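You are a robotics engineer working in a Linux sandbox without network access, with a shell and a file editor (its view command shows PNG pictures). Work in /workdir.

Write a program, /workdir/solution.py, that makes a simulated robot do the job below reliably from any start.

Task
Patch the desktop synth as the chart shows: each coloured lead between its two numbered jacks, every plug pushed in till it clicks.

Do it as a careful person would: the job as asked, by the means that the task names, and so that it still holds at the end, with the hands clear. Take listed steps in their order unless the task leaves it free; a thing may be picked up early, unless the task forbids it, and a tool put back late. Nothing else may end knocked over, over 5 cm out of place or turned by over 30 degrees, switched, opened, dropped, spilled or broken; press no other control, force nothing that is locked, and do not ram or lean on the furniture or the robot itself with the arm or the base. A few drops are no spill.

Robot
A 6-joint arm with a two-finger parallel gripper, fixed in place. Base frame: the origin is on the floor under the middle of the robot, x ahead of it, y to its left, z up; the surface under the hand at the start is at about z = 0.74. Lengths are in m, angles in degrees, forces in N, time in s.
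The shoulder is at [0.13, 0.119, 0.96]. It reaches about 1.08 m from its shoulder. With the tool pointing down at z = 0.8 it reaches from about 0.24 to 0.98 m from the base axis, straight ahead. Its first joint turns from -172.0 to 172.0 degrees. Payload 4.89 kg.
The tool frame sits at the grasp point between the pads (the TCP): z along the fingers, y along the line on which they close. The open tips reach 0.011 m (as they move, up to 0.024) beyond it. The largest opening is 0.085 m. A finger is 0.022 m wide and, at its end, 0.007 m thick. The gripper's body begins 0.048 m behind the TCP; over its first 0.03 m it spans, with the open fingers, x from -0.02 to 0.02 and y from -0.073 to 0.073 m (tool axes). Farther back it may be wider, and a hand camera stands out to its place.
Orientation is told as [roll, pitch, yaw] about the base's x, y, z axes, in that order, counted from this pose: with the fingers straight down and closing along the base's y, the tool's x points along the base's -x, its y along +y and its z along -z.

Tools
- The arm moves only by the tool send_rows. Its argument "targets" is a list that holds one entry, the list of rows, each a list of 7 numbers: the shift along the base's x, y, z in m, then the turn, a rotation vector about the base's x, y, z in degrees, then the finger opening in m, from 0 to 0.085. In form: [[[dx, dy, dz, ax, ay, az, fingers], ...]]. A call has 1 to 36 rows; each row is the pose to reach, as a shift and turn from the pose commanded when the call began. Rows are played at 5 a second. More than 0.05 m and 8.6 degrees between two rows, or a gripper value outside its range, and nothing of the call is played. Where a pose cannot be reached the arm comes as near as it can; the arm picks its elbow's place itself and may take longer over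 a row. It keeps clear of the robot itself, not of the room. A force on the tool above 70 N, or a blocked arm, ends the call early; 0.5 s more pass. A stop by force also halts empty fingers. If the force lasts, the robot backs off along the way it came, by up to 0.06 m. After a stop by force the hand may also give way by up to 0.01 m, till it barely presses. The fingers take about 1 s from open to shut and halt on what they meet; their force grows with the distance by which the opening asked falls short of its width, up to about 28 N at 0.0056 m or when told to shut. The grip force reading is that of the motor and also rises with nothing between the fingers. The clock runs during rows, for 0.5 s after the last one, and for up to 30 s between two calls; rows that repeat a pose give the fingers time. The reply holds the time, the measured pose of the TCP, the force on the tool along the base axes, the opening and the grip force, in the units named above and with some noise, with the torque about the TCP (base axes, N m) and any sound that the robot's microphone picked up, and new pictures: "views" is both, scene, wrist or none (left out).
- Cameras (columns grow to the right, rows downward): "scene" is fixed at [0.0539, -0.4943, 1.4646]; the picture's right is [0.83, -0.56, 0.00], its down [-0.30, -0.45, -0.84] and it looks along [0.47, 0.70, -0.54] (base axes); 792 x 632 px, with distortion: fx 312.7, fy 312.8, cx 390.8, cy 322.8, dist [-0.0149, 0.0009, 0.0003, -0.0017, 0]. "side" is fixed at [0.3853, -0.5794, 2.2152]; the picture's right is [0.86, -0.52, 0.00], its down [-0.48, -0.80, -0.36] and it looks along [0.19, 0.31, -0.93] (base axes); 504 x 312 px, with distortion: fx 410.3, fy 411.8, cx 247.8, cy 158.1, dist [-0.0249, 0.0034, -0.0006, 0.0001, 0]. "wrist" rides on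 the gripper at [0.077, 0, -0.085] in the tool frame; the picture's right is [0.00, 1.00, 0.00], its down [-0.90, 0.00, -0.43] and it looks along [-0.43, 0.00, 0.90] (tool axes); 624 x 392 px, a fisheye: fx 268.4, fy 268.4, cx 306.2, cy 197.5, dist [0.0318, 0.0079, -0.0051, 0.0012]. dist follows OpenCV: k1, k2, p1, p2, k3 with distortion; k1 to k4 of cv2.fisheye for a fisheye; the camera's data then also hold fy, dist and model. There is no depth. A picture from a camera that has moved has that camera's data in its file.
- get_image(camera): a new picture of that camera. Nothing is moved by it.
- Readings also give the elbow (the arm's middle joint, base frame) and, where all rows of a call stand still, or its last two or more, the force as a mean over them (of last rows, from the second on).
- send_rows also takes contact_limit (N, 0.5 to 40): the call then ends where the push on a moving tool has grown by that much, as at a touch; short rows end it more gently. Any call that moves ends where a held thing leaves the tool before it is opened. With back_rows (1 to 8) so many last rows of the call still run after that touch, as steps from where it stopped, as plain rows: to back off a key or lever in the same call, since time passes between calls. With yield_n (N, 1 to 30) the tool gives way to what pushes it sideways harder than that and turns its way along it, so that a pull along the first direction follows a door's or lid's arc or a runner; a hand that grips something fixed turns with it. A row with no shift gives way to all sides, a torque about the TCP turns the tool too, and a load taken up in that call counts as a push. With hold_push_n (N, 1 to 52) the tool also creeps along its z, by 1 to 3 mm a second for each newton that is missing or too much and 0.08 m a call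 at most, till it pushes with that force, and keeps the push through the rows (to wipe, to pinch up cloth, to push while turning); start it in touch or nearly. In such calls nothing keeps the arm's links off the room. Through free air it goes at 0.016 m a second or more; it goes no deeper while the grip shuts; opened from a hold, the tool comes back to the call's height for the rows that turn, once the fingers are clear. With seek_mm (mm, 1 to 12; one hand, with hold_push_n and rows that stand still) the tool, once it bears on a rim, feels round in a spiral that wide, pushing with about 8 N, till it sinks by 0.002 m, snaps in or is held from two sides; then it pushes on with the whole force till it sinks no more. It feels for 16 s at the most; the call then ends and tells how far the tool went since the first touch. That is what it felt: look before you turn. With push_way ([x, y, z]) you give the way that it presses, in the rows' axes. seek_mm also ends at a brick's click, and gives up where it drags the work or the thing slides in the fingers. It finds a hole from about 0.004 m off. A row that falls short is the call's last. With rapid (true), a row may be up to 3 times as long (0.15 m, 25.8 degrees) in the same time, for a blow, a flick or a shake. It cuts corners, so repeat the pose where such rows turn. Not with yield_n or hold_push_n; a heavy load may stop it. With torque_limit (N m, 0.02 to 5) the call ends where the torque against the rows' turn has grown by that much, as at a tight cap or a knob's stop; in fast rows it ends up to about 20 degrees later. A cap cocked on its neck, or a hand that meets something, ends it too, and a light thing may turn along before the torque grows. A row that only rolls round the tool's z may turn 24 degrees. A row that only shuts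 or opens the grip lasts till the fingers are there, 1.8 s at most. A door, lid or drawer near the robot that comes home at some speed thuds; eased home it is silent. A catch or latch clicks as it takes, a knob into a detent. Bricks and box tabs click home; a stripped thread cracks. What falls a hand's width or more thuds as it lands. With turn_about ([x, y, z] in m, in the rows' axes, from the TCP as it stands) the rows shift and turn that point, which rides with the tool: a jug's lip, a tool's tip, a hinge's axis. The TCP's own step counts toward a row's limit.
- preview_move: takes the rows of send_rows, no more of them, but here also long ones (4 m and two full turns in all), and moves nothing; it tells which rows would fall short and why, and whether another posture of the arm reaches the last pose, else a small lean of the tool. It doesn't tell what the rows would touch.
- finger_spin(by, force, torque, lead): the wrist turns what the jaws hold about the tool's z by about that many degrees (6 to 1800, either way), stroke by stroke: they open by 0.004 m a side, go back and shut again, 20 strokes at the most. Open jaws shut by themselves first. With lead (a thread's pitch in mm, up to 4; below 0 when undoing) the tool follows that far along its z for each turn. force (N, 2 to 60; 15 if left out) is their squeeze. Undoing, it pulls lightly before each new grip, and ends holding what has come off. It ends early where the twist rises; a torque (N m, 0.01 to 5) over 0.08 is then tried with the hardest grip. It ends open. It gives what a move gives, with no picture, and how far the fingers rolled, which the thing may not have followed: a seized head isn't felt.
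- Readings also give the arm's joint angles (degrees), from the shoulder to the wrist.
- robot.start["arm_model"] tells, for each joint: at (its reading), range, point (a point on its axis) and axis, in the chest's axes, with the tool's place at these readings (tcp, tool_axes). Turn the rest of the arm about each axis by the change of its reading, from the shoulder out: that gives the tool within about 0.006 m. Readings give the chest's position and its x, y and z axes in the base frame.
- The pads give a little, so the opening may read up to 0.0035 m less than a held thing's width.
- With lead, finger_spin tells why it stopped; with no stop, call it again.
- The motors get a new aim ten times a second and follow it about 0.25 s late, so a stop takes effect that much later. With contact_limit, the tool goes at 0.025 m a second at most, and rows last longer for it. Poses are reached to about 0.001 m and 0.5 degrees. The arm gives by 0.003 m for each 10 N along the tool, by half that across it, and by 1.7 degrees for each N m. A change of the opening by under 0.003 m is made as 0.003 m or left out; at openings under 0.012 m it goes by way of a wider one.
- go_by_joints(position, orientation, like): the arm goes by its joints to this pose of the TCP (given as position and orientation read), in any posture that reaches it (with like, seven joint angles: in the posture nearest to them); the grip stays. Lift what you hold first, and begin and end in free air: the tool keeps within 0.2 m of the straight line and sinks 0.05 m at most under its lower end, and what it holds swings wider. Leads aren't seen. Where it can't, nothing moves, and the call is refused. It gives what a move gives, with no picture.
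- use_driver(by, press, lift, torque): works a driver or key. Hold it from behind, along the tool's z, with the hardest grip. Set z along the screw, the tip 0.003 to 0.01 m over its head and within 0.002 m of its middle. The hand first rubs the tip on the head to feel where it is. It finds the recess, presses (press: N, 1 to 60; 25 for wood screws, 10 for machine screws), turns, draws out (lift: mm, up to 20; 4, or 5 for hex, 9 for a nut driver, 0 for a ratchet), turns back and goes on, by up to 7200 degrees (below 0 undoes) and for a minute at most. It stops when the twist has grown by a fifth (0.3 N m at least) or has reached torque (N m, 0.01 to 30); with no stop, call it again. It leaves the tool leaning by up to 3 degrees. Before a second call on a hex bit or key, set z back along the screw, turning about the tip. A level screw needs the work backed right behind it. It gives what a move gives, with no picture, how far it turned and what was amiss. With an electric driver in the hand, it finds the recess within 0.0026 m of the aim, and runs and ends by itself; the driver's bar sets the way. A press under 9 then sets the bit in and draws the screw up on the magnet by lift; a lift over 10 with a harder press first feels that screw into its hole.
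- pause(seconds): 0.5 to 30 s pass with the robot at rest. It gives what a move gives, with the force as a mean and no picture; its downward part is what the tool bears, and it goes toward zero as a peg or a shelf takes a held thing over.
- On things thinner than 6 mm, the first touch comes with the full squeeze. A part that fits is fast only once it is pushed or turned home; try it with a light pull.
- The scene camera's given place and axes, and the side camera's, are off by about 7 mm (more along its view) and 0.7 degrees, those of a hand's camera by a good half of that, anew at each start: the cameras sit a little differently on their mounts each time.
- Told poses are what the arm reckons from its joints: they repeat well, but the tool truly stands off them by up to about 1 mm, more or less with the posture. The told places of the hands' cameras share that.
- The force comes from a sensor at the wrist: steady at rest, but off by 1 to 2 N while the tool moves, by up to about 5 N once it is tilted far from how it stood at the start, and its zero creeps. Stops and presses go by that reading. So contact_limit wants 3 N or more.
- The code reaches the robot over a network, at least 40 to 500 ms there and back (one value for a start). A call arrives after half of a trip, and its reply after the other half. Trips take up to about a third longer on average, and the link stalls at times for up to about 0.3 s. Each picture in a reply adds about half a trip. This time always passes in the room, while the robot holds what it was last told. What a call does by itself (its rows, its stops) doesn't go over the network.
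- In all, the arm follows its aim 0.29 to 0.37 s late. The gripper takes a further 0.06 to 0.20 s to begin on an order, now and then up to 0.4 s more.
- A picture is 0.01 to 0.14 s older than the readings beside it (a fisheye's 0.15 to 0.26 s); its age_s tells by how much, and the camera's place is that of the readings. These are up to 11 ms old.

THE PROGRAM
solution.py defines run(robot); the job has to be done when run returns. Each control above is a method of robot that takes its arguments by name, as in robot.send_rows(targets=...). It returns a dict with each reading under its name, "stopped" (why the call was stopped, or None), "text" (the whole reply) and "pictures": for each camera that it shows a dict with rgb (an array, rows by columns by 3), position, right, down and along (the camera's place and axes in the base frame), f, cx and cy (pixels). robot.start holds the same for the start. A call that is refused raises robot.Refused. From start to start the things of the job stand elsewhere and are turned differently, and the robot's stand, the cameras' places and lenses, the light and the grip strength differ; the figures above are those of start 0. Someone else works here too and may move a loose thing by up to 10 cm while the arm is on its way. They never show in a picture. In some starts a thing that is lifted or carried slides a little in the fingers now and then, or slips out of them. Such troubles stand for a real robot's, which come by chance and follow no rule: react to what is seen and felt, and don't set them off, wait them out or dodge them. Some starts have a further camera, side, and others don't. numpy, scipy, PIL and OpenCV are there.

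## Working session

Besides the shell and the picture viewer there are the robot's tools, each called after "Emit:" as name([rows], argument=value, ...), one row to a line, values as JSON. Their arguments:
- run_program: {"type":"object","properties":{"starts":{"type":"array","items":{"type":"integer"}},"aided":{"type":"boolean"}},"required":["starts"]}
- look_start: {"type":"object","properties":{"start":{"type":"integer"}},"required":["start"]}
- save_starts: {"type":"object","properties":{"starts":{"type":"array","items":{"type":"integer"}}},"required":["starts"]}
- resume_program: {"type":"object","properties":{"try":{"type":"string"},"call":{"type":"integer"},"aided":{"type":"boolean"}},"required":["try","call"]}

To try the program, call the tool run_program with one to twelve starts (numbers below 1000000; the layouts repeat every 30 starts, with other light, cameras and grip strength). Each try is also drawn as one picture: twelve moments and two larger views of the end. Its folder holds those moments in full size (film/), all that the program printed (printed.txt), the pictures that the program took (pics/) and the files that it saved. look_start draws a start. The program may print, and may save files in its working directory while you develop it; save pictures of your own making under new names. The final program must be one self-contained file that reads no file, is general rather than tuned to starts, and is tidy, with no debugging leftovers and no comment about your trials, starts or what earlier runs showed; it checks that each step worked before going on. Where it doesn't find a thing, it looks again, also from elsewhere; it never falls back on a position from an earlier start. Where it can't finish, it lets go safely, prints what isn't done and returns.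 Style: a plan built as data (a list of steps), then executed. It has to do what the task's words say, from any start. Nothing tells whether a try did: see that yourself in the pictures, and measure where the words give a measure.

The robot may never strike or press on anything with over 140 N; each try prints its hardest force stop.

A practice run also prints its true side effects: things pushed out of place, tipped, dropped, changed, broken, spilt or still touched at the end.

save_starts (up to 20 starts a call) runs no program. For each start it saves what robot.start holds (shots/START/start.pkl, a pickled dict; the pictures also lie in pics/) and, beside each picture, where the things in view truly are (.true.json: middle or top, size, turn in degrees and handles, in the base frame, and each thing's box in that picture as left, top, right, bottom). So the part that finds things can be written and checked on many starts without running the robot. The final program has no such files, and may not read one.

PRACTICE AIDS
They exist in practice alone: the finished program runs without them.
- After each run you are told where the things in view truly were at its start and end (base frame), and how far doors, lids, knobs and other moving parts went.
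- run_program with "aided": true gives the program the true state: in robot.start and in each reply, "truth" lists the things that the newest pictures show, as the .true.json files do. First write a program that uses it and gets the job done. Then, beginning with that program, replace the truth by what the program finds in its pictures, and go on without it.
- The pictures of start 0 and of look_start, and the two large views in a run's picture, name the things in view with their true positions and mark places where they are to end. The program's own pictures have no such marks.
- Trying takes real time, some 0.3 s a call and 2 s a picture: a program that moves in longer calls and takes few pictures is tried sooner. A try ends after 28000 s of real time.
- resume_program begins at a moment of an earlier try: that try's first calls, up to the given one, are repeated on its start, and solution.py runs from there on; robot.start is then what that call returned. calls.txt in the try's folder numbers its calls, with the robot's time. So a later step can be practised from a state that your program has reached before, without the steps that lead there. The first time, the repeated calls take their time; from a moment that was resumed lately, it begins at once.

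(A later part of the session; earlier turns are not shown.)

View /workdir/v/w0.png

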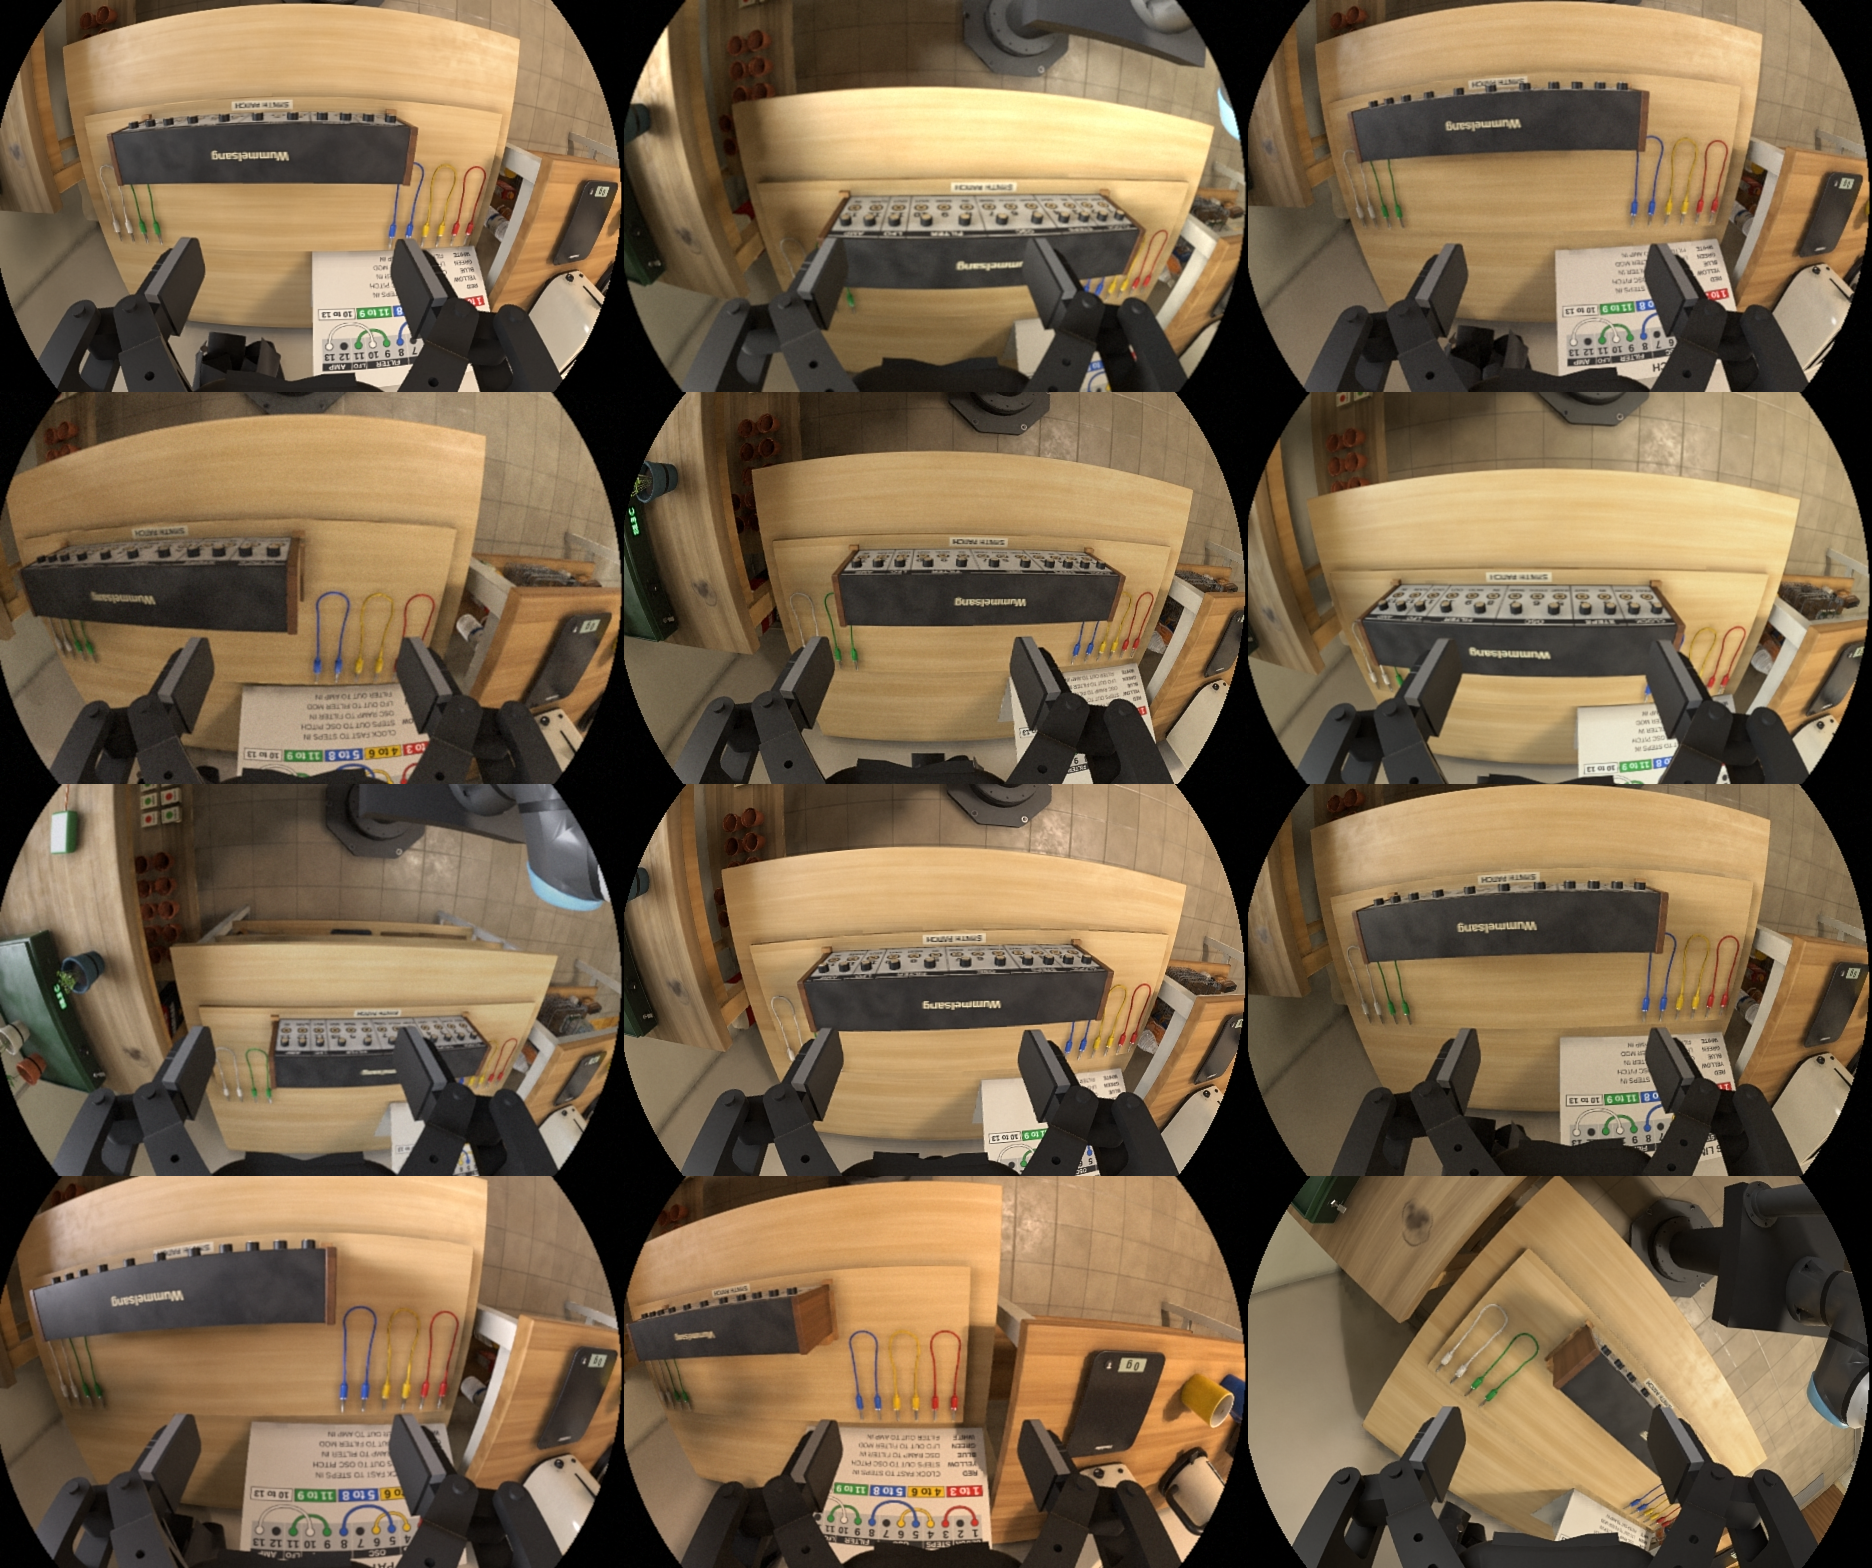

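View /workdir/v/s0.png

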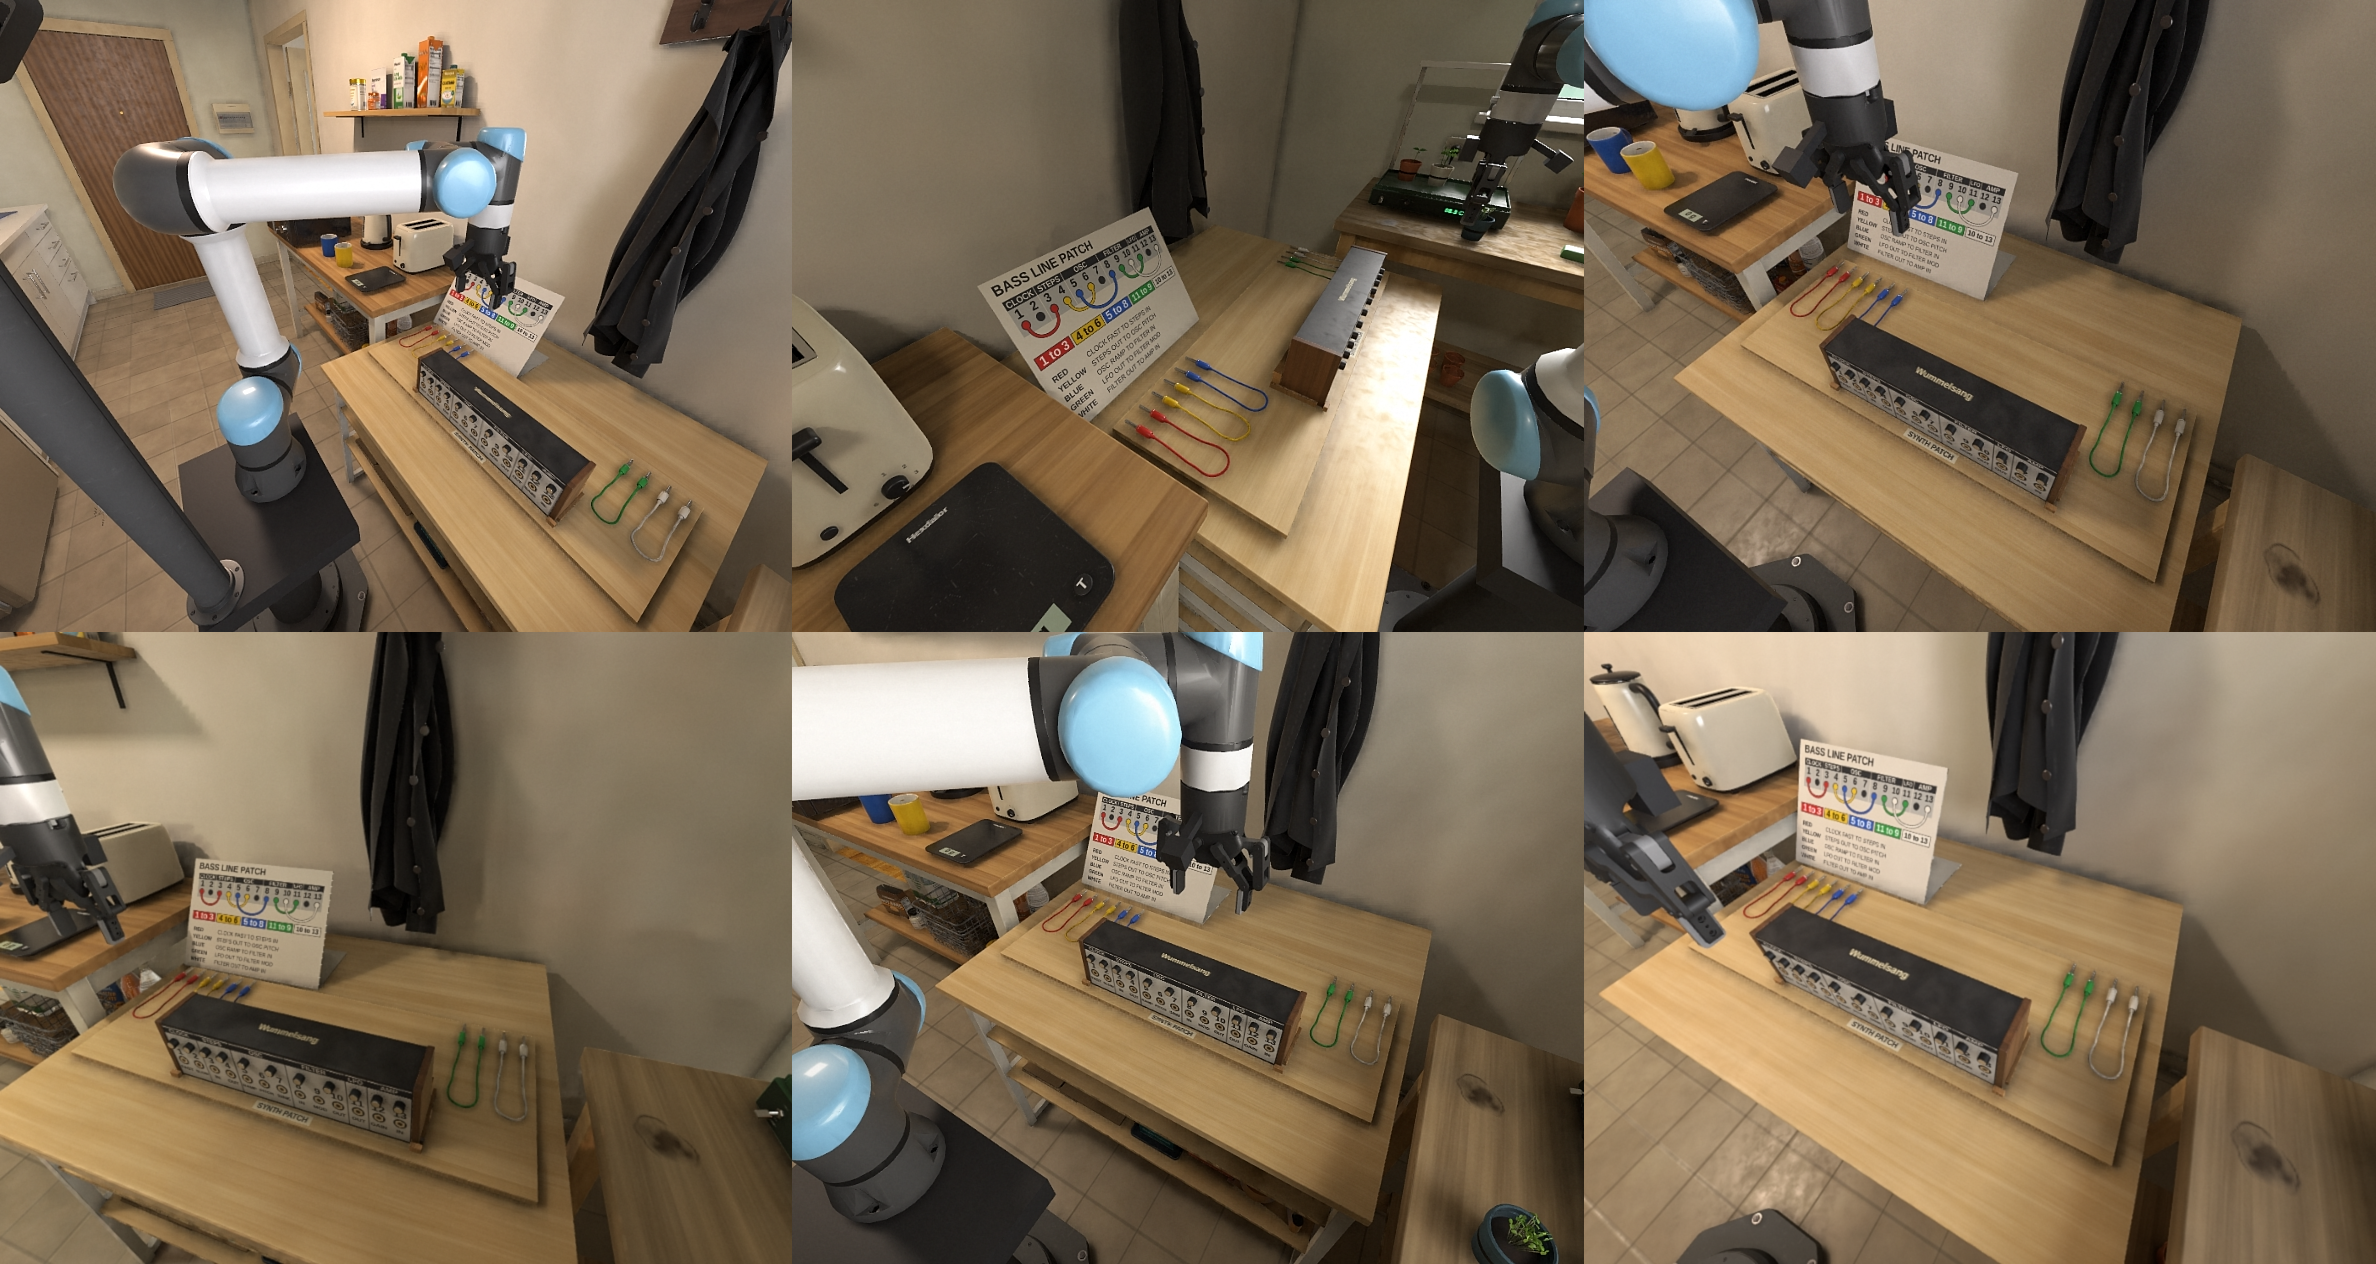

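View /workdir/v/w1.png

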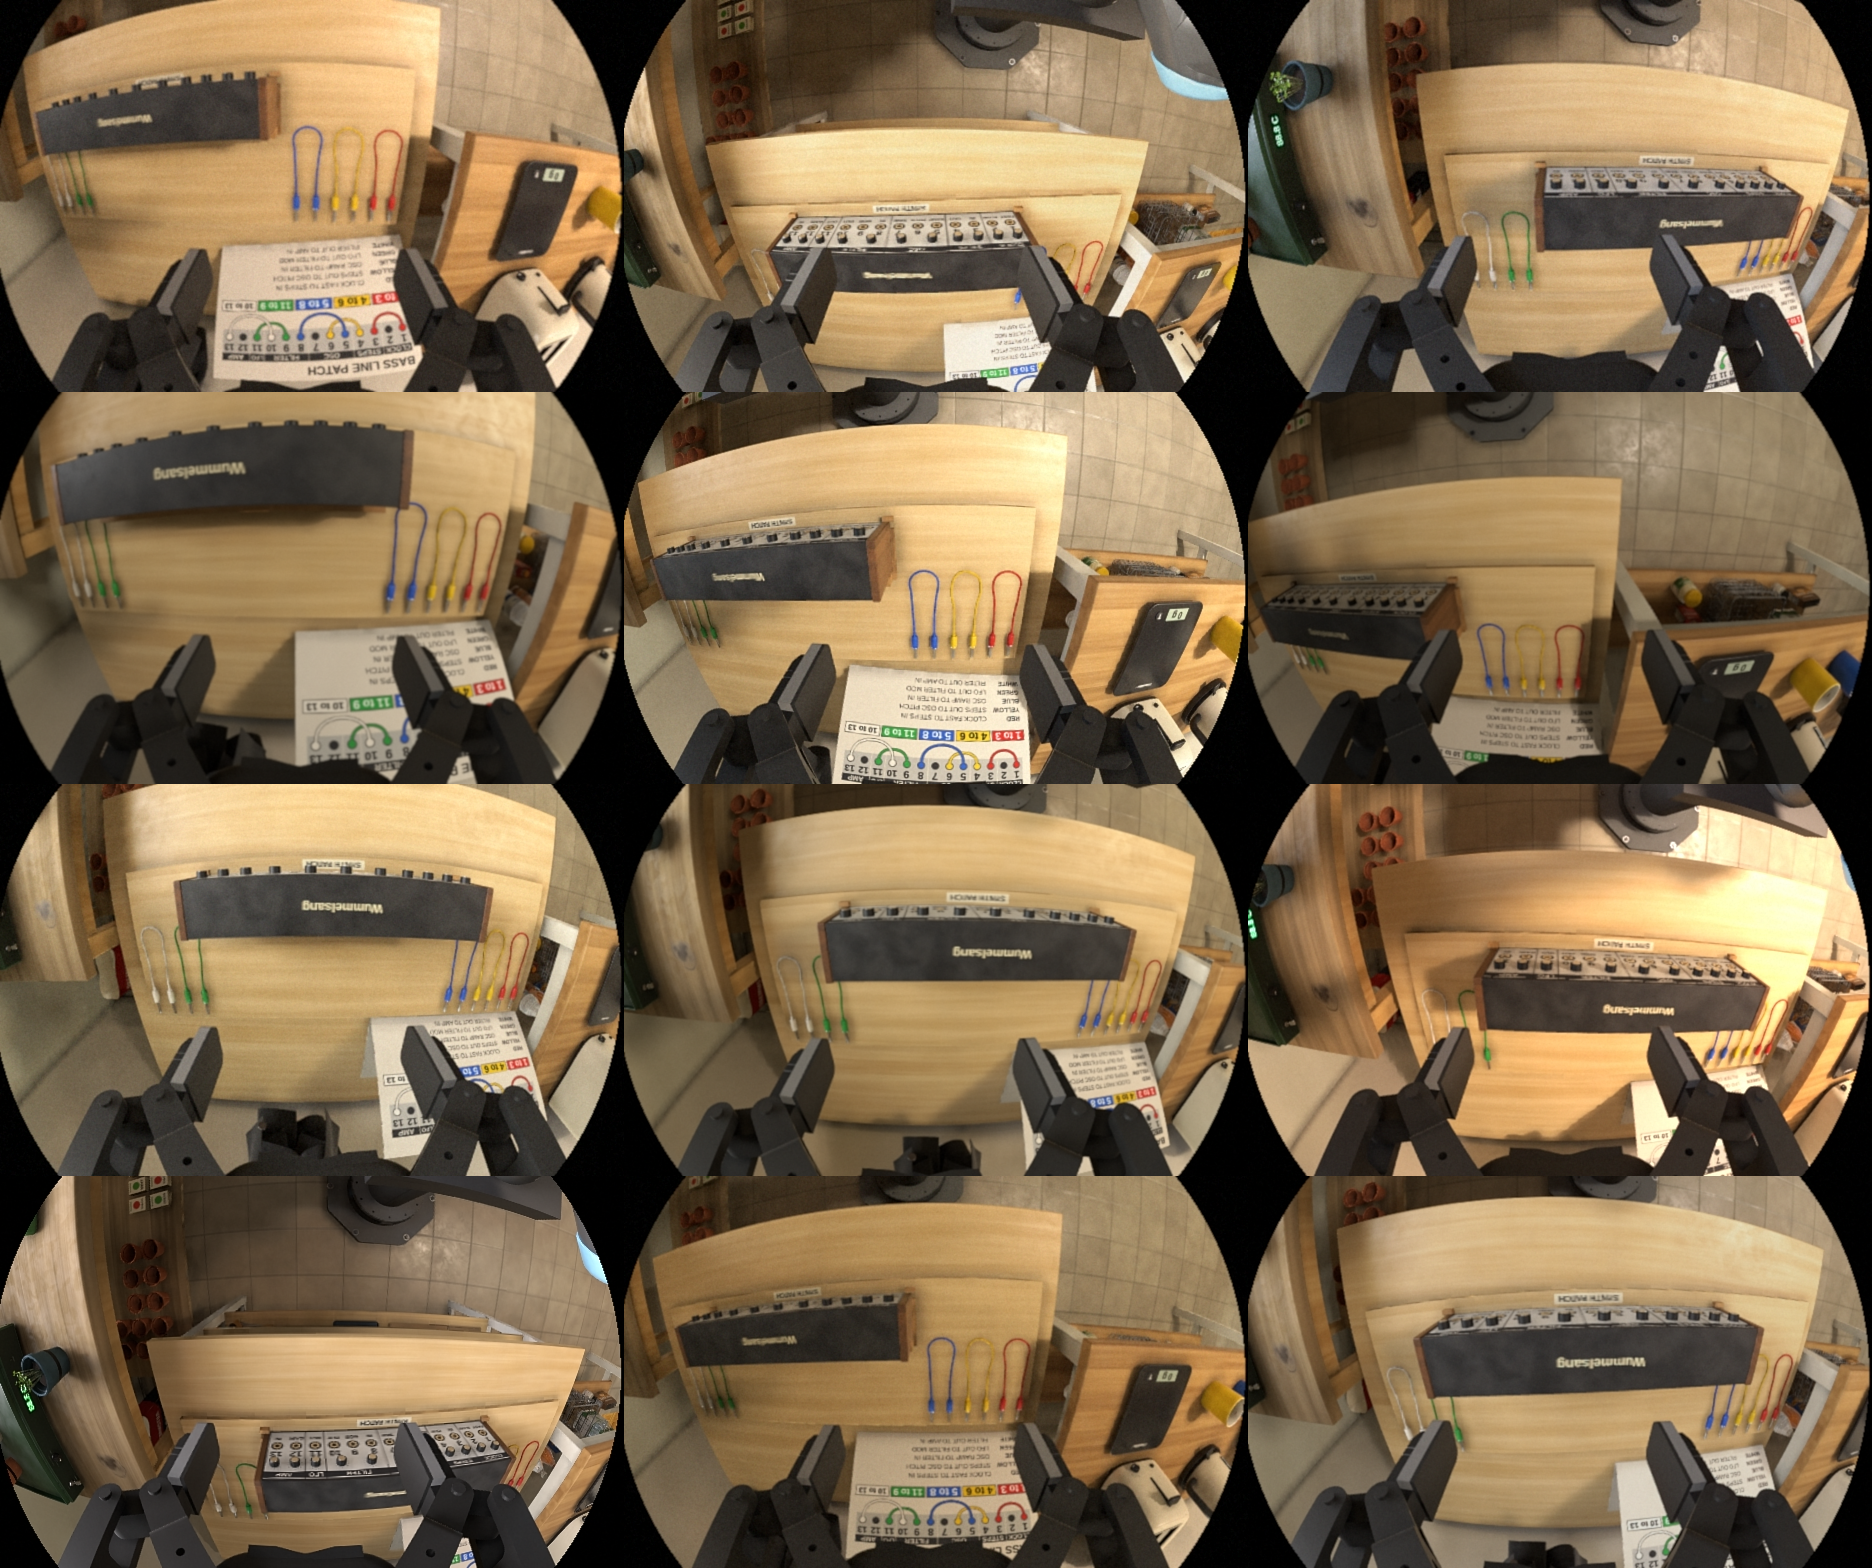

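```bash
cd /workdir; python3 -c "
import pickle,numpy as np,cv2
ims=[cv2.resize(pickle.load(open(f'shots/{i}/start.pkl','rb'))['pictures']['scene']['rgb'],(396,316),interpolation=cv2.INTER_AREA) for i in range(6,30)]
cv2.imwrite(f'v/s1.png',np.vstack([np.hstack(ims[r*5:r*5+5]+[ims[0]*0]*(5-len(ims[r*5:r*5+5]))) for r in range(5)])[:,:,::-1])
"; grep -E "^[0-9]|red" summ.txt | awk '{print $1,$2,$3,$4,$5,$6,$10}' | sed -n 30,100p
```

```text
red synth plug [0.681, 0.296, 0.762] -89.0
10 [0.4757, 0.2094, 1.1502] [-0.1, 0.1, 'side']
red synth plug [0.703, 0.263, 0.762] -90.0
red synth plug [0.704, 0.223, 0.762] -90.0
11 [0.1178, -0.5489, 1.1645] [0.0, 0.0, 'side']
red synth plug [0.832, -0.208, 0.762] -135.0
red synth plug [0.86, -0.18, 0.762] -135.0
12 [0.4999, -0.0192, 1.1712] [0.0, 0.0, 'side']
red synth plug [0.681, 0.123, 0.762] -90.0
red synth plug [0.681, 0.163, 0.762] -90.0
13 [0.3517, -0.2564, 1.1346] [-0.1, 0.0, 'side']
red synth plug [0.772, 0.166, 0.762] -88.0
red synth plug [0.774, 0.126, 0.762] -88.0
14 [0.4648, -0.4044, 1.113] [0.0, 0.0, 'side']
red synth plug [0.796, 0.265, 0.762] -90.0
red synth plug [0.797, 0.225, 0.762] -90.0
15 [0.6266, -0.0413, 1.0889] [0.0, 0.0, 'side']
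red synth plug [0.758, 0.266, 0.762] -90.0
red synth plug [0.758, 0.306, 0.762] -90.0
16 [0.4229, 0.195, 1.1317] [0.0, 0.1, 'side']
red synth plug [0.686, 0.362, 0.762] -89.0
red synth plug [0.687, 0.322, 0.762] -89.0
17 [0.4274, 0.2267, 1.106] [0.0, 0.0, 'side']
red synth plug [0.802, 0.237, 0.762] -90.0
red synth plug [0.802, 0.278, 0.762] -90.0
18 [0.5222, -0.2872, 1.1578] [0.0, 0.0, 'side']
red synth plug [0.719, 0.188, 0.762] -90.0
red synth plug [0.719, 0.228, 0.762] -90.0
19 [0.446, -0.2945, 1.1362] [0.0, 0.0, 'side']
red synth plug [0.693, 0.225, 0.762] -90.0
red synth plug [0.693, 0.265, 0.762] -90.0
20 [0.3603, -0.4066, 1.1152] [0.0, 0.1, 'side']
red synth plug [0.711, 0.133, 0.762] -92.0
red synth plug [0.713, 0.173, 0.762] -92.0
21 [0.3577, -0.304, 1.0838] [0.0, 0.0, 'side']
red synth plug [0.836, 0.32, 0.762] -88.0
red synth plug [0.837, 0.28, 0.762] -88.0
22 [0.4447, 0.0769, 1.1736] [-0.1, -0.1, 'side']
red synth plug [0.69, 0.239, 0.762] -90.0
red synth plug [0.69, 0.279, 0.762] -90.0
23 [0.4292, -0.1965, 1.1039] [-0.1, 0.1, 'side']
red synth plug [0.673, 0.34, 0.762] -87.0
red synth plug [0.675, 0.3, 0.762] -87.0
24 [0.4907, -0.2475, 1.0995] [0.0, 0.0, 'side']
red synth plug [0.719, 0.288, 0.762] -90.0
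red synth plug [0.719, 0.328, 0.762] -90.0
25 [0.5174, 0.1854, 1.1101] [0.0, 0.0, 'side']
red synth plug [0.701, 0.162, 0.762] -89.0
red synth plug [0.702, 0.122, 0.762] -89.0
26 [0.4085, -0.3478, 1.1534] [-0.1, -0.1, 'side']
red synth plug [0.763, 0.23, 0.762] -90.0
red synth plug [0.763, 0.27, 0.762] -90.0
27 [0.5403, 0.0485, 1.1404] [0.0, 0.0, 'side']
red synth plug [0.754, 0.282, 0.762] -90.0
red synth plug [0.754, 0.322, 0.762] -90.0
28 [0.5721, -0.211, 1.1344] [0.0, 0.0, 'side']
red synth plug [0.812, 0.114, 0.762] -93.0
red synth plug [0.814, 0.154, 0.762] -93.0
29 [0.5609, -0.2985, 1.1069] [-0.1, 0.0, 'side']
red synth plug [0.715, 0.185, 0.762] -91.0
red synth plug [0.716, 0.225, 0.762] -91.0
```

View /workdir/v/s1.png

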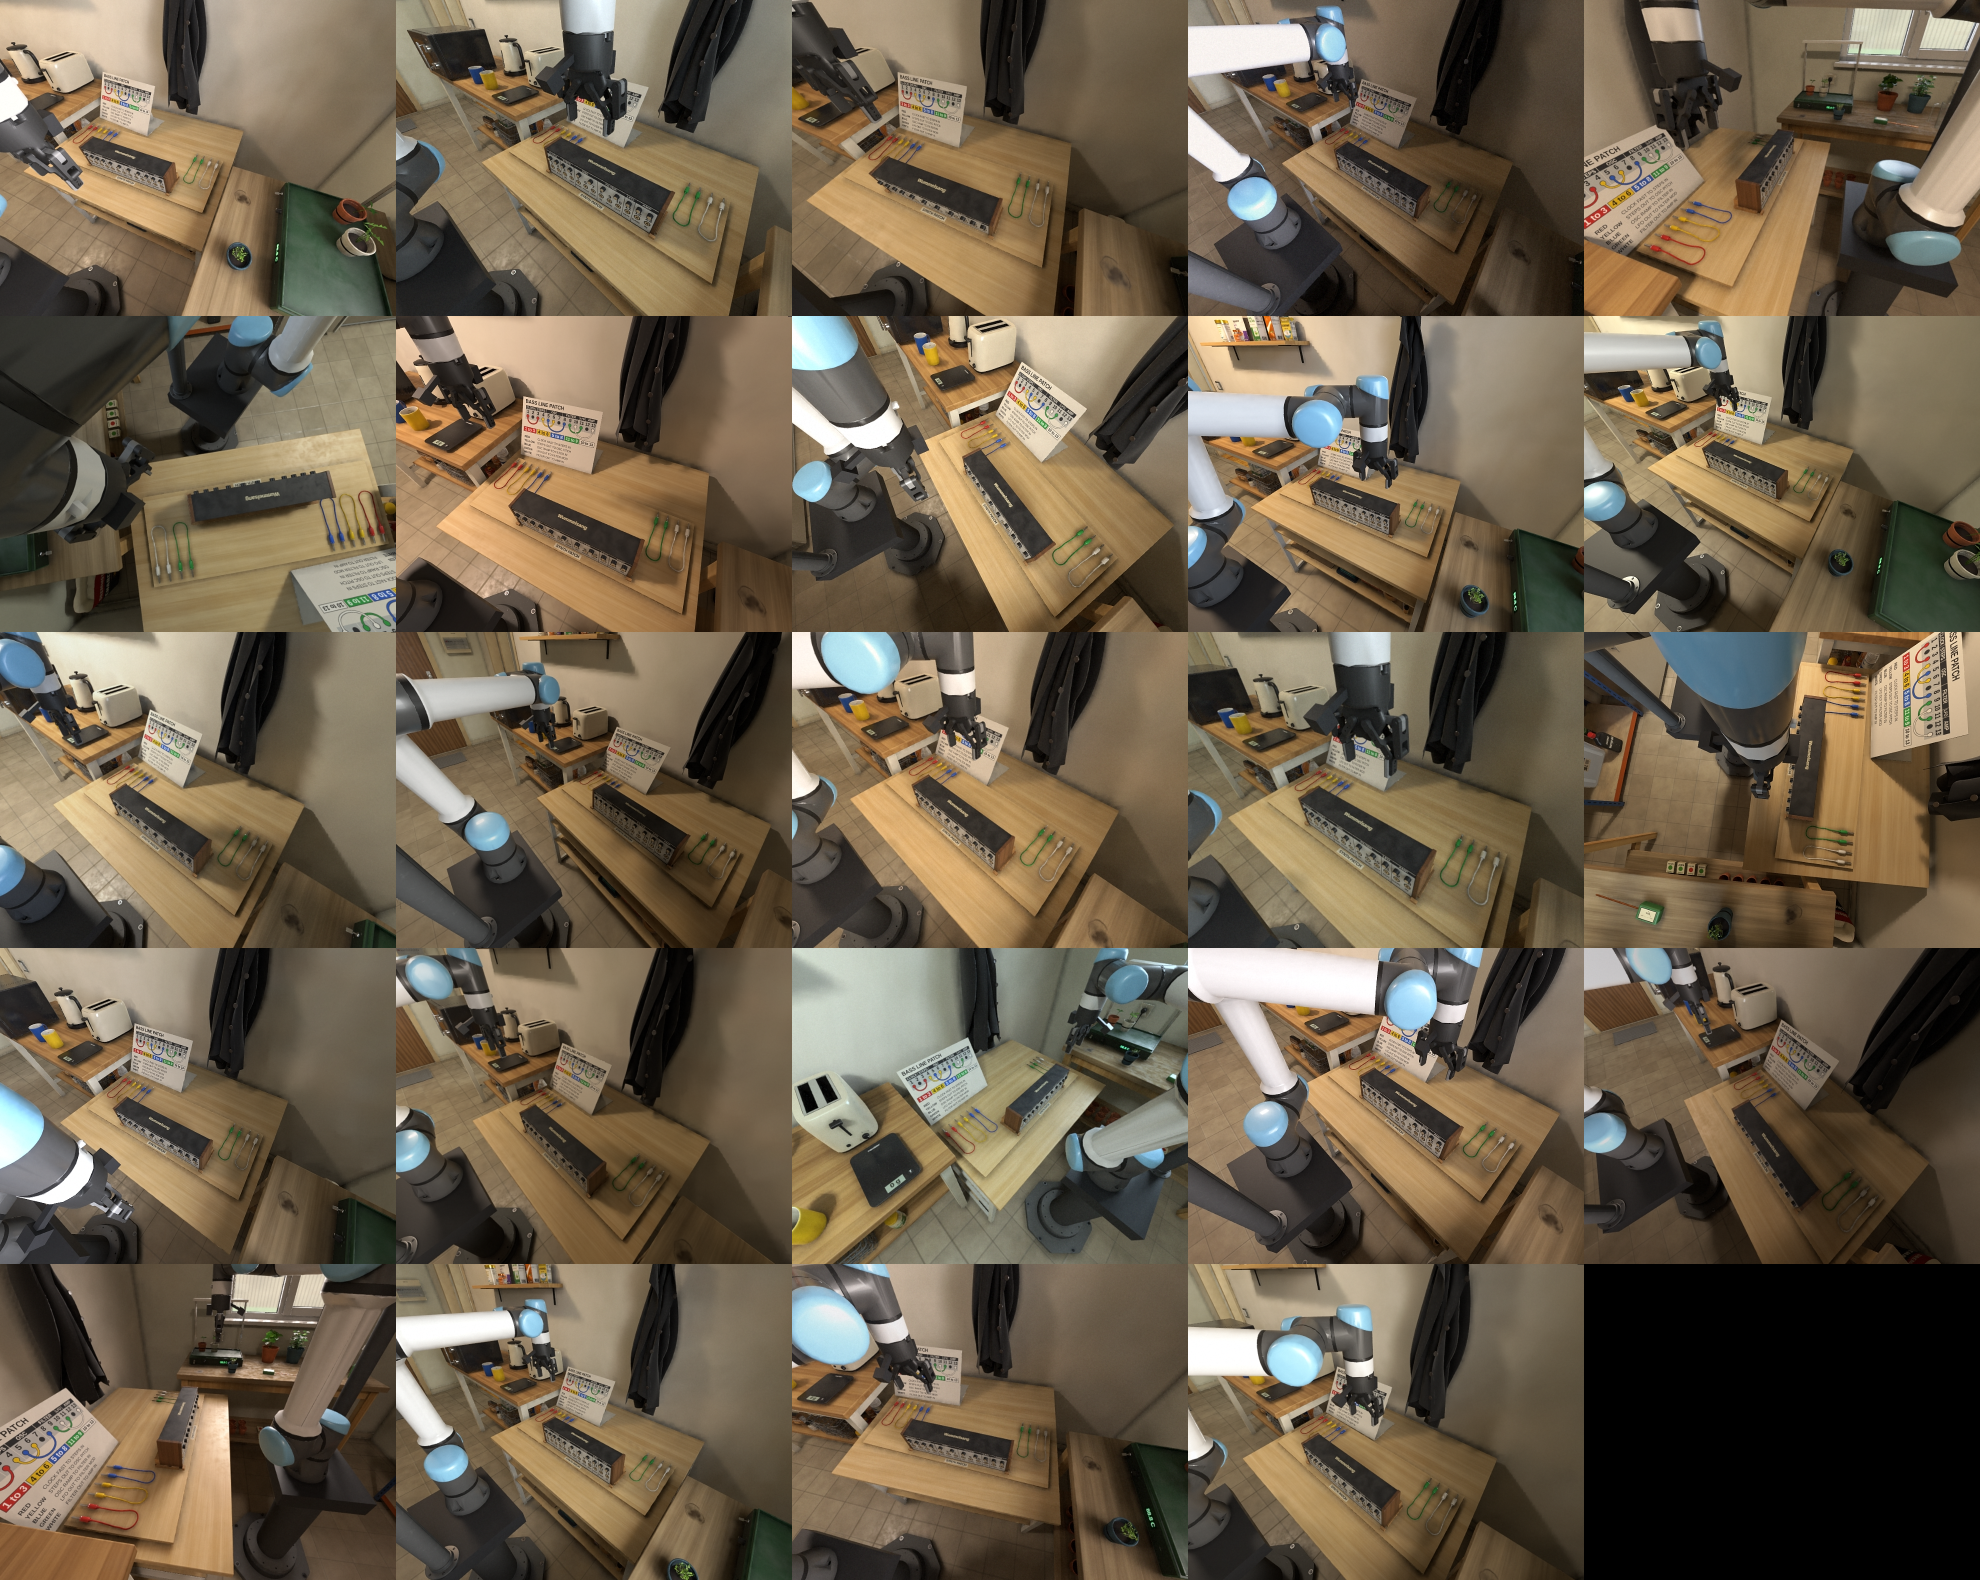

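```bash
cd /workdir; cat > base.py <<'E'
import numpy as np, cv2, pickle
from scipy.spatial.transform import Rotation as Rot
DOWN = np.diag([-1.0, 1.0, -1.0])
def rot(axis, deg):
    return Rot.from_euler(axis, deg, degrees=True).as_matrix()
def tool_axes(o):
    return Rot.from_euler('xyz', o, degrees=True).as_matrix() @ DOWN
class Arm:
    def __init__(s, robot):
        s.robot = robot; s.last = robot.start
        s.p = np.array(robot.start['position'], float); s.R = tool_axes(robot.start['orientation']); s.w = min(0.085, robot.start['width'])
        s.n = 0
    def go(s, p=None, R=None, w=None, step=0.04, turn=7, hold=0, **kw):
        p = s.p if p is None else np.array(p, float); R = s.R if R is None else R; w = s.w if w is None else w
        while True:
            d = p - s.p; rv = Rot.from_matrix(R @ s.R.T).as_rotvec(degrees=True)
            n = int(max(1, np.ceil(np.linalg.norm(d) / step), np.ceil(np.linalg.norm(rv) / turn)))
            m = min(n, 36 - hold)
            rows = [[*map(float, d * k / n), *map(float, rv * k / n), float(w)] for k in range(1, m + 1)]
            if m == n: rows += [rows[-1]] * hold
            r = s.last = s.robot.send_rows(targets=[rows], **kw)
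            s.w = w
            if r['stopped']:
                print('STOP', r['text'])
                s.p = np.array(r['position']); s.R = tool_axes(r['orientation']); return r
            s.p = s.p + d * m / n; s.R = Rot.from_rotvec(rv * m / n, degrees=True).as_matrix() @ s.R
            if m == n: return r
    def snap(s, name, cams=('wrist',)):
        for c in cams:
            r = s.robot.get_image(camera=c)
            pickle.dump(dict(r, cmd=(s.p, s.R), reading={k: v for k, v in s.last.items() if k != 'pictures'}), open(f'{name}_{c}.pkl', 'wb'))
        return r
E
cat base.py > solution.py; cat >> solution.py <<'E'
def run(robot):
    a = Arm(robot)
    print(robot.start.get('truth'))
    a.go([0.42,-0.19,1.05], DOWN, 0.085)
    r = a.go([0.42,-0.19,0.88], rot('y',-30)@DOWN, hold=2)
    print(r['text'])
    r=a.snap('a',('wrist','scene')); print({k:v for k,v in r.items() if k!='pictures'})
    for i,y in enumerate([-0.36,-0.19,-0.02]):
        r=a.go([0.44,y,0.82], rot('y',-30)@DOWN, hold=2); print(r['text'])
        a.snap(f'b{i}')
    a.go([0.44,-0.19,0.82], rot('y',-15)@DOWN, 0.02, hold=2)
    a.snap('c',('wrist','scene'))
    a.go([0.44,-0.19,1.0], DOWN, 0.085)
    a.go([0.76,0.18,1.0], DOWN)
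    a.snap('d')
    a.go([0.76,0.18,0.85], DOWN,hold=2)
    a.snap('e')
    a.go([0.76,0.158,0.79], DOWN,hold=2)
    a.snap('f')
    a.go([0.76,0.158,1.0], DOWN)
    a.go([0.76,0.1,1.05], rot('y',-30)@DOWN,hold=2)
    a.snap('g')
    a.go([0.76,-0.5,1.0], DOWN)
    a.go([0.76,-0.5,0.85], DOWN,hold=2)
    a.snap('h',('wrist','scene'))
E
```

```text
(no output)
```

Emit:
run_program(starts=[0], aided=true)

```text
start 0: the program ran to its end; ended at 38 s after 27 calls; force stops 0; side effects: none; picture: runs/004_start0/film.png
truly, at the start (base frame, m): red synth lead middle [0.666, 0.258, 0.758]; red synth plug middle [0.769, 0.278, 0.762], turned -90.0 degrees; red synth plug middle [0.769, 0.238, 0.762], turned -90.0 degrees; yellow synth lead middle [0.666, 0.178, 0.758]; yellow synth plug middle [0.769, 0.198, 0.762], turned -90.0 degrees; yellow synth plug middle [0.769, 0.158, 0.762], turned -90.0 degrees; blue synth lead middle [0.666, 0.099, 0.758]; blue synth plug middle [0.769, 0.118, 0.762], turned -90.0 degrees; blue synth plug middle [0.769, 0.078, 0.762], turned -90.0 degrees; green synth lead middle [0.665, -0.474, 0.758]; green synth plug middle [0.769, -0.454, 0.762], turned -90.0 degrees; green synth plug middle [0.769, -0.494, 0.762], turned -90.0 degrees; white synth lead middle [0.665, -0.556, 0.758]; white synth plug middle [0.769, -0.536, 0.762], turned -90.0 degrees; white synth plug middle [0.769, -0.576, 0.762], turned -90.0 degrees; desktop synth middle [0.55, -0.19, 0.821], turned -90.0 degrees
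truly, at the end (base frame, m): red synth plug middle [0.769, 0.278, 0.762], turned -90.0 degrees; red synth plug middle [0.769, 0.238, 0.762], turned -90.0 degrees; yellow synth lead middle [0.666, 0.178, 0.758]; yellow synth plug middle [0.769, 0.198, 0.762], turned -90.0 degrees; yellow synth plug middle [0.769, 0.158, 0.762], turned -90.0 degrees; blue synth lead middle [0.666, 0.099, 0.758]; blue synth plug middle [0.769, 0.118, 0.762], turned -90.0 degrees; blue synth plug middle [0.769, 0.078, 0.762], turned -90.0 degrees; green synth lead middle [0.665, -0.474, 0.758]; green synth plug middle [0.769, -0.454, 0.762], turned -90.0 degrees; green synth plug middle [0.769, -0.494, 0.762], turned -90.0 degrees; white synth lead middle [0.665, -0.556, 0.758]; white synth plug middle [0.769, -0.536, 0.762], turned -90.0 degrees; white synth plug middle [0.769, -0.576, 0.762], turned -90.0 degrees; desktop synth middle [0.55, -0.19, 0.821], turned -90.0 degrees; synth patching board middle [0.65, -0.15, 0.767], turned -90.0 degrees
0.61, -0.456, 0.757], [0.608, -0.494, 0.757], [0.738, -0.494, 0.762]], 'top_z': 0.762}, {'name': 'green synth plug', 'centre': [0.769, -0.454, 0.762], 'size': [0.014, 0.014, 0.066], 'yaw': -90.0, 'tilt': 90, 'foot_top_z': [0.755, 0.769]}, {'name': 'green synth plug', 'centre': [0.769, -0.494, 0.762], 'size': [0.014, 0.014, 0.066], 'yaw': -90.0, 'tilt': 90, 'foot_top_z': [0.755, 0.769]}, {'name': 'white synth lead', 'centre': [0.665, -0.556, 0.758], 'corners': [[0.738, -0.536, 0.762], [0.61, -0.538, 0.757], [0.608, -0.576, 0.757], [0.738, -0.576, 0.762]], 'top_z': 0.762}, {'name': 'white synth plug', 'centre': [0.769, -0.536, 0.762], 'size': [0.014, 0.014, 0.066], 'yaw': -90.0, 'tilt': 90, 'foot_top_z': [0.755, 0.769]}, {'name': 'white synth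 plug', 'centre': [0.769, -0.576, 0.762], 'size': [0.014, 0.014, 0.066], 'yaw': -90.0, 'tilt': 90, 'foot_top_z': [0.755, 0.769]}, {'name': 'desktop synth', 'centre': [0.55, -0.19, 0.821], 'size': [0.468, 0.098, 0.132], 'yaw': -90.0, 'tilt': 0, 'foot_top_z': [0.755, 0.887]}]}
t: 7.3
position: [0.4398, -0.3603, 0.819]
orientation: [-0.3, -29.9, 0.3]
wrist_force: [-2.1, 2.2, -1.1]
mean force: [-1.82, 1.54, -1.46]
wrist_torque: [-0.26, -0.31, -0.17]
width: 0.0852
grasp_force: 0.0
joint angles: [-71.8, 19.9, 0.0, 132.9, 163.1, 61.8, -69.5]
elbow: [0.112, -0.135, 1.36]
joints allow a turn about the tool's z of: [240.0, -100.0]
chest position: [0.0, 0.0, 0.9599]
chest axes: [[1.0, 0.0, 0.0], [0.0, 1.0, 0.0], [0.0, 0.0, 1.0]]
t: 10.0
position: [0.4403, -0.1899, 0.8197]
orientation: [-0.3, -29.9, 0.3]
wrist_force: [-2.8, 2.1, -0.9]
mean force: [-2.37, 2.75, -0.94]
wrist_torque: [-0.26, -0.41, -0.17]
width: 0.0852
grasp_force: 0.1
joint angles: [-60.8, 11.0, 0.0, 152.0, 178.8, 64.3, -57.4]
elbow: [0.1059, -0.0671, 1.377]
joints allow a turn about the tool's z of: [230.0, -110.0]
chest position: [0.0, 0.0, 0.9599]
chest axes: [[1.0, 0.0, 0.0], [0.0, 1.0, 0.0], [0.0, 0.0, 1.0]]
t: 12.0
position: [0.4402, -0.0975, 0.8195]
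orientation: [-0.3, -30.1, 0.1]
wrist_force: [-1.8, 2.1, -1.2]
wrist_torque: [-0.25, -0.3, -0.17]
width: 0.0852
grasp_force: 0.1
joint angles: [-49.5, 10.1, 0.0, 159.1, 189.9, 67.8, -45.4]
elbow: [0.114, -0.0521, 1.3781]
out of reach, approached as far as the arm can: row 3 (row 3: the arm would meet the robot's body; short by 0.01 m and 0.0 degrees)
joints allow a turn about the tool's z of: [220.0, -130.0]
chest position: [0.0, 0.0001, 0.9599]
chest axes: [[1.0, 0.0001, 0.0], [-0.0001, 1.0, 0.0], [0.0, 0.0, 1.0]]
```

```bash
cd /workdir; ls runs/004_start0 runs/004_start0/pics; cat runs/004_start0/calls.txt | cut -c1-200| head -30; cat > mont.py <<'E'
import sys,pickle,numpy as np,cv2
def load(f):
    if f.endswith('.pkl'):
        d=pickle.load(open(f,'rb')); p=list(d['pictures'].values())[0] if 'pictures' in d else d
        return p['rgb'][:,:,::-1].copy()
    return cv2.imread(f)
def mont(ims,cols,out,scale=1):
    h=max(i.shape[0] for i in ims); w=max(i.shape[1] for i in ims)
    rows=(len(ims)+cols-1)//cols
    M=np.zeros((rows*h,cols*w,3),np.uint8)
    for k,i in enumerate(ims): M[k//cols*h:k//cols*h+i.shape[0],k%cols*w:k%cols*w+i.shape[1]]=i
    if scale!=1: M=cv2.resize(M,None,fx=scale,fy=scale,interpolation=cv2.INTER_CUBIC if scale>1 else cv2.INTER_AREA)
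    cv2.imwrite(out,M)
if __name__=='__main__':
    mont([load(f) for f in sys.argv[4:]],int(sys.argv[2]),sys.argv[1],float(sys.argv[3]))
E
cd runs/004_start0; python3 ../../mont.py ../../v/a.png 2 1.5 a_wrist.pkl b0_wrist.pkl b1_wrist.pkl c_wrist.pkl;  python3 ../../mont.py ../../v/b.png 2 1.5 e_wrist.pkl f_wrist.pkl g_wrist.pkl h_wrist.pkl; python3 ../../mont.py ../../v/c.png 2 1.2 a_scene.pkl c_scene.pkl
```

```text
runs/004_start0:
a_scene.pkl
a_wrist.pkl
b0_wrist.pkl
b1_wrist.pkl
b2_wrist.pkl
c_scene.pkl
c_wrist.pkl
calls.txt
d_wrist.pkl
e_wrist.pkl
f_wrist.pkl
film
film.png
g_wrist.pkl
h_scene.pkl
h_wrist.pkl
pics
printed.txt
solution.py

runs/004_start0/pics:
000_scene.json
000_scene.png
000_side.json
000_side.png
000_wrist.json
000_wrist.png
003_wrist.json
003_wrist.png
004_scene.json
004_scene.png
006_wrist.json
006_wrist.png
009_wrist.json
009_wrist.png
011_wrist.json
011_wrist.png
013_wrist.json
013_wrist.png
014_scene.json
014_scene.png
018_wrist.json
018_wrist.png
020_wrist.json
020_wrist.png
022_wrist.json
022_wrist.png
026_wrist.json
026_wrist.png
030_wrist.json
030_wrist.png
031_scene.json
031_scene.png
1 1.8 s send_rows
2 4.1 s send_rows
3 4.5 s get_image
4 4.9 s get_image
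5 7.3 s send_rows
6 7.5 s get_image
7 10.0 s send_rows
8 10.4 s get_image
9 12.0 s send_rows
10 12.2 s get_image
11 14.7 s send_rows
12 14.9 s get_image
13 15.3 s get_image
14 17.5 s send_rows
15 21.2 s send_rows
16 21.4 s get_image
17 23.6 s send_rows
18 24.0 s get_image
19 25.9 s send_rows
20 26.1 s get_image
21 28.3 s send_rows
22 30.7 s send_rows
23 31.0 s get_image
24 35.3 s send_rows
25 37.4 s send_rows
26 37.7 s get_image
27 38.1 s get_image
```

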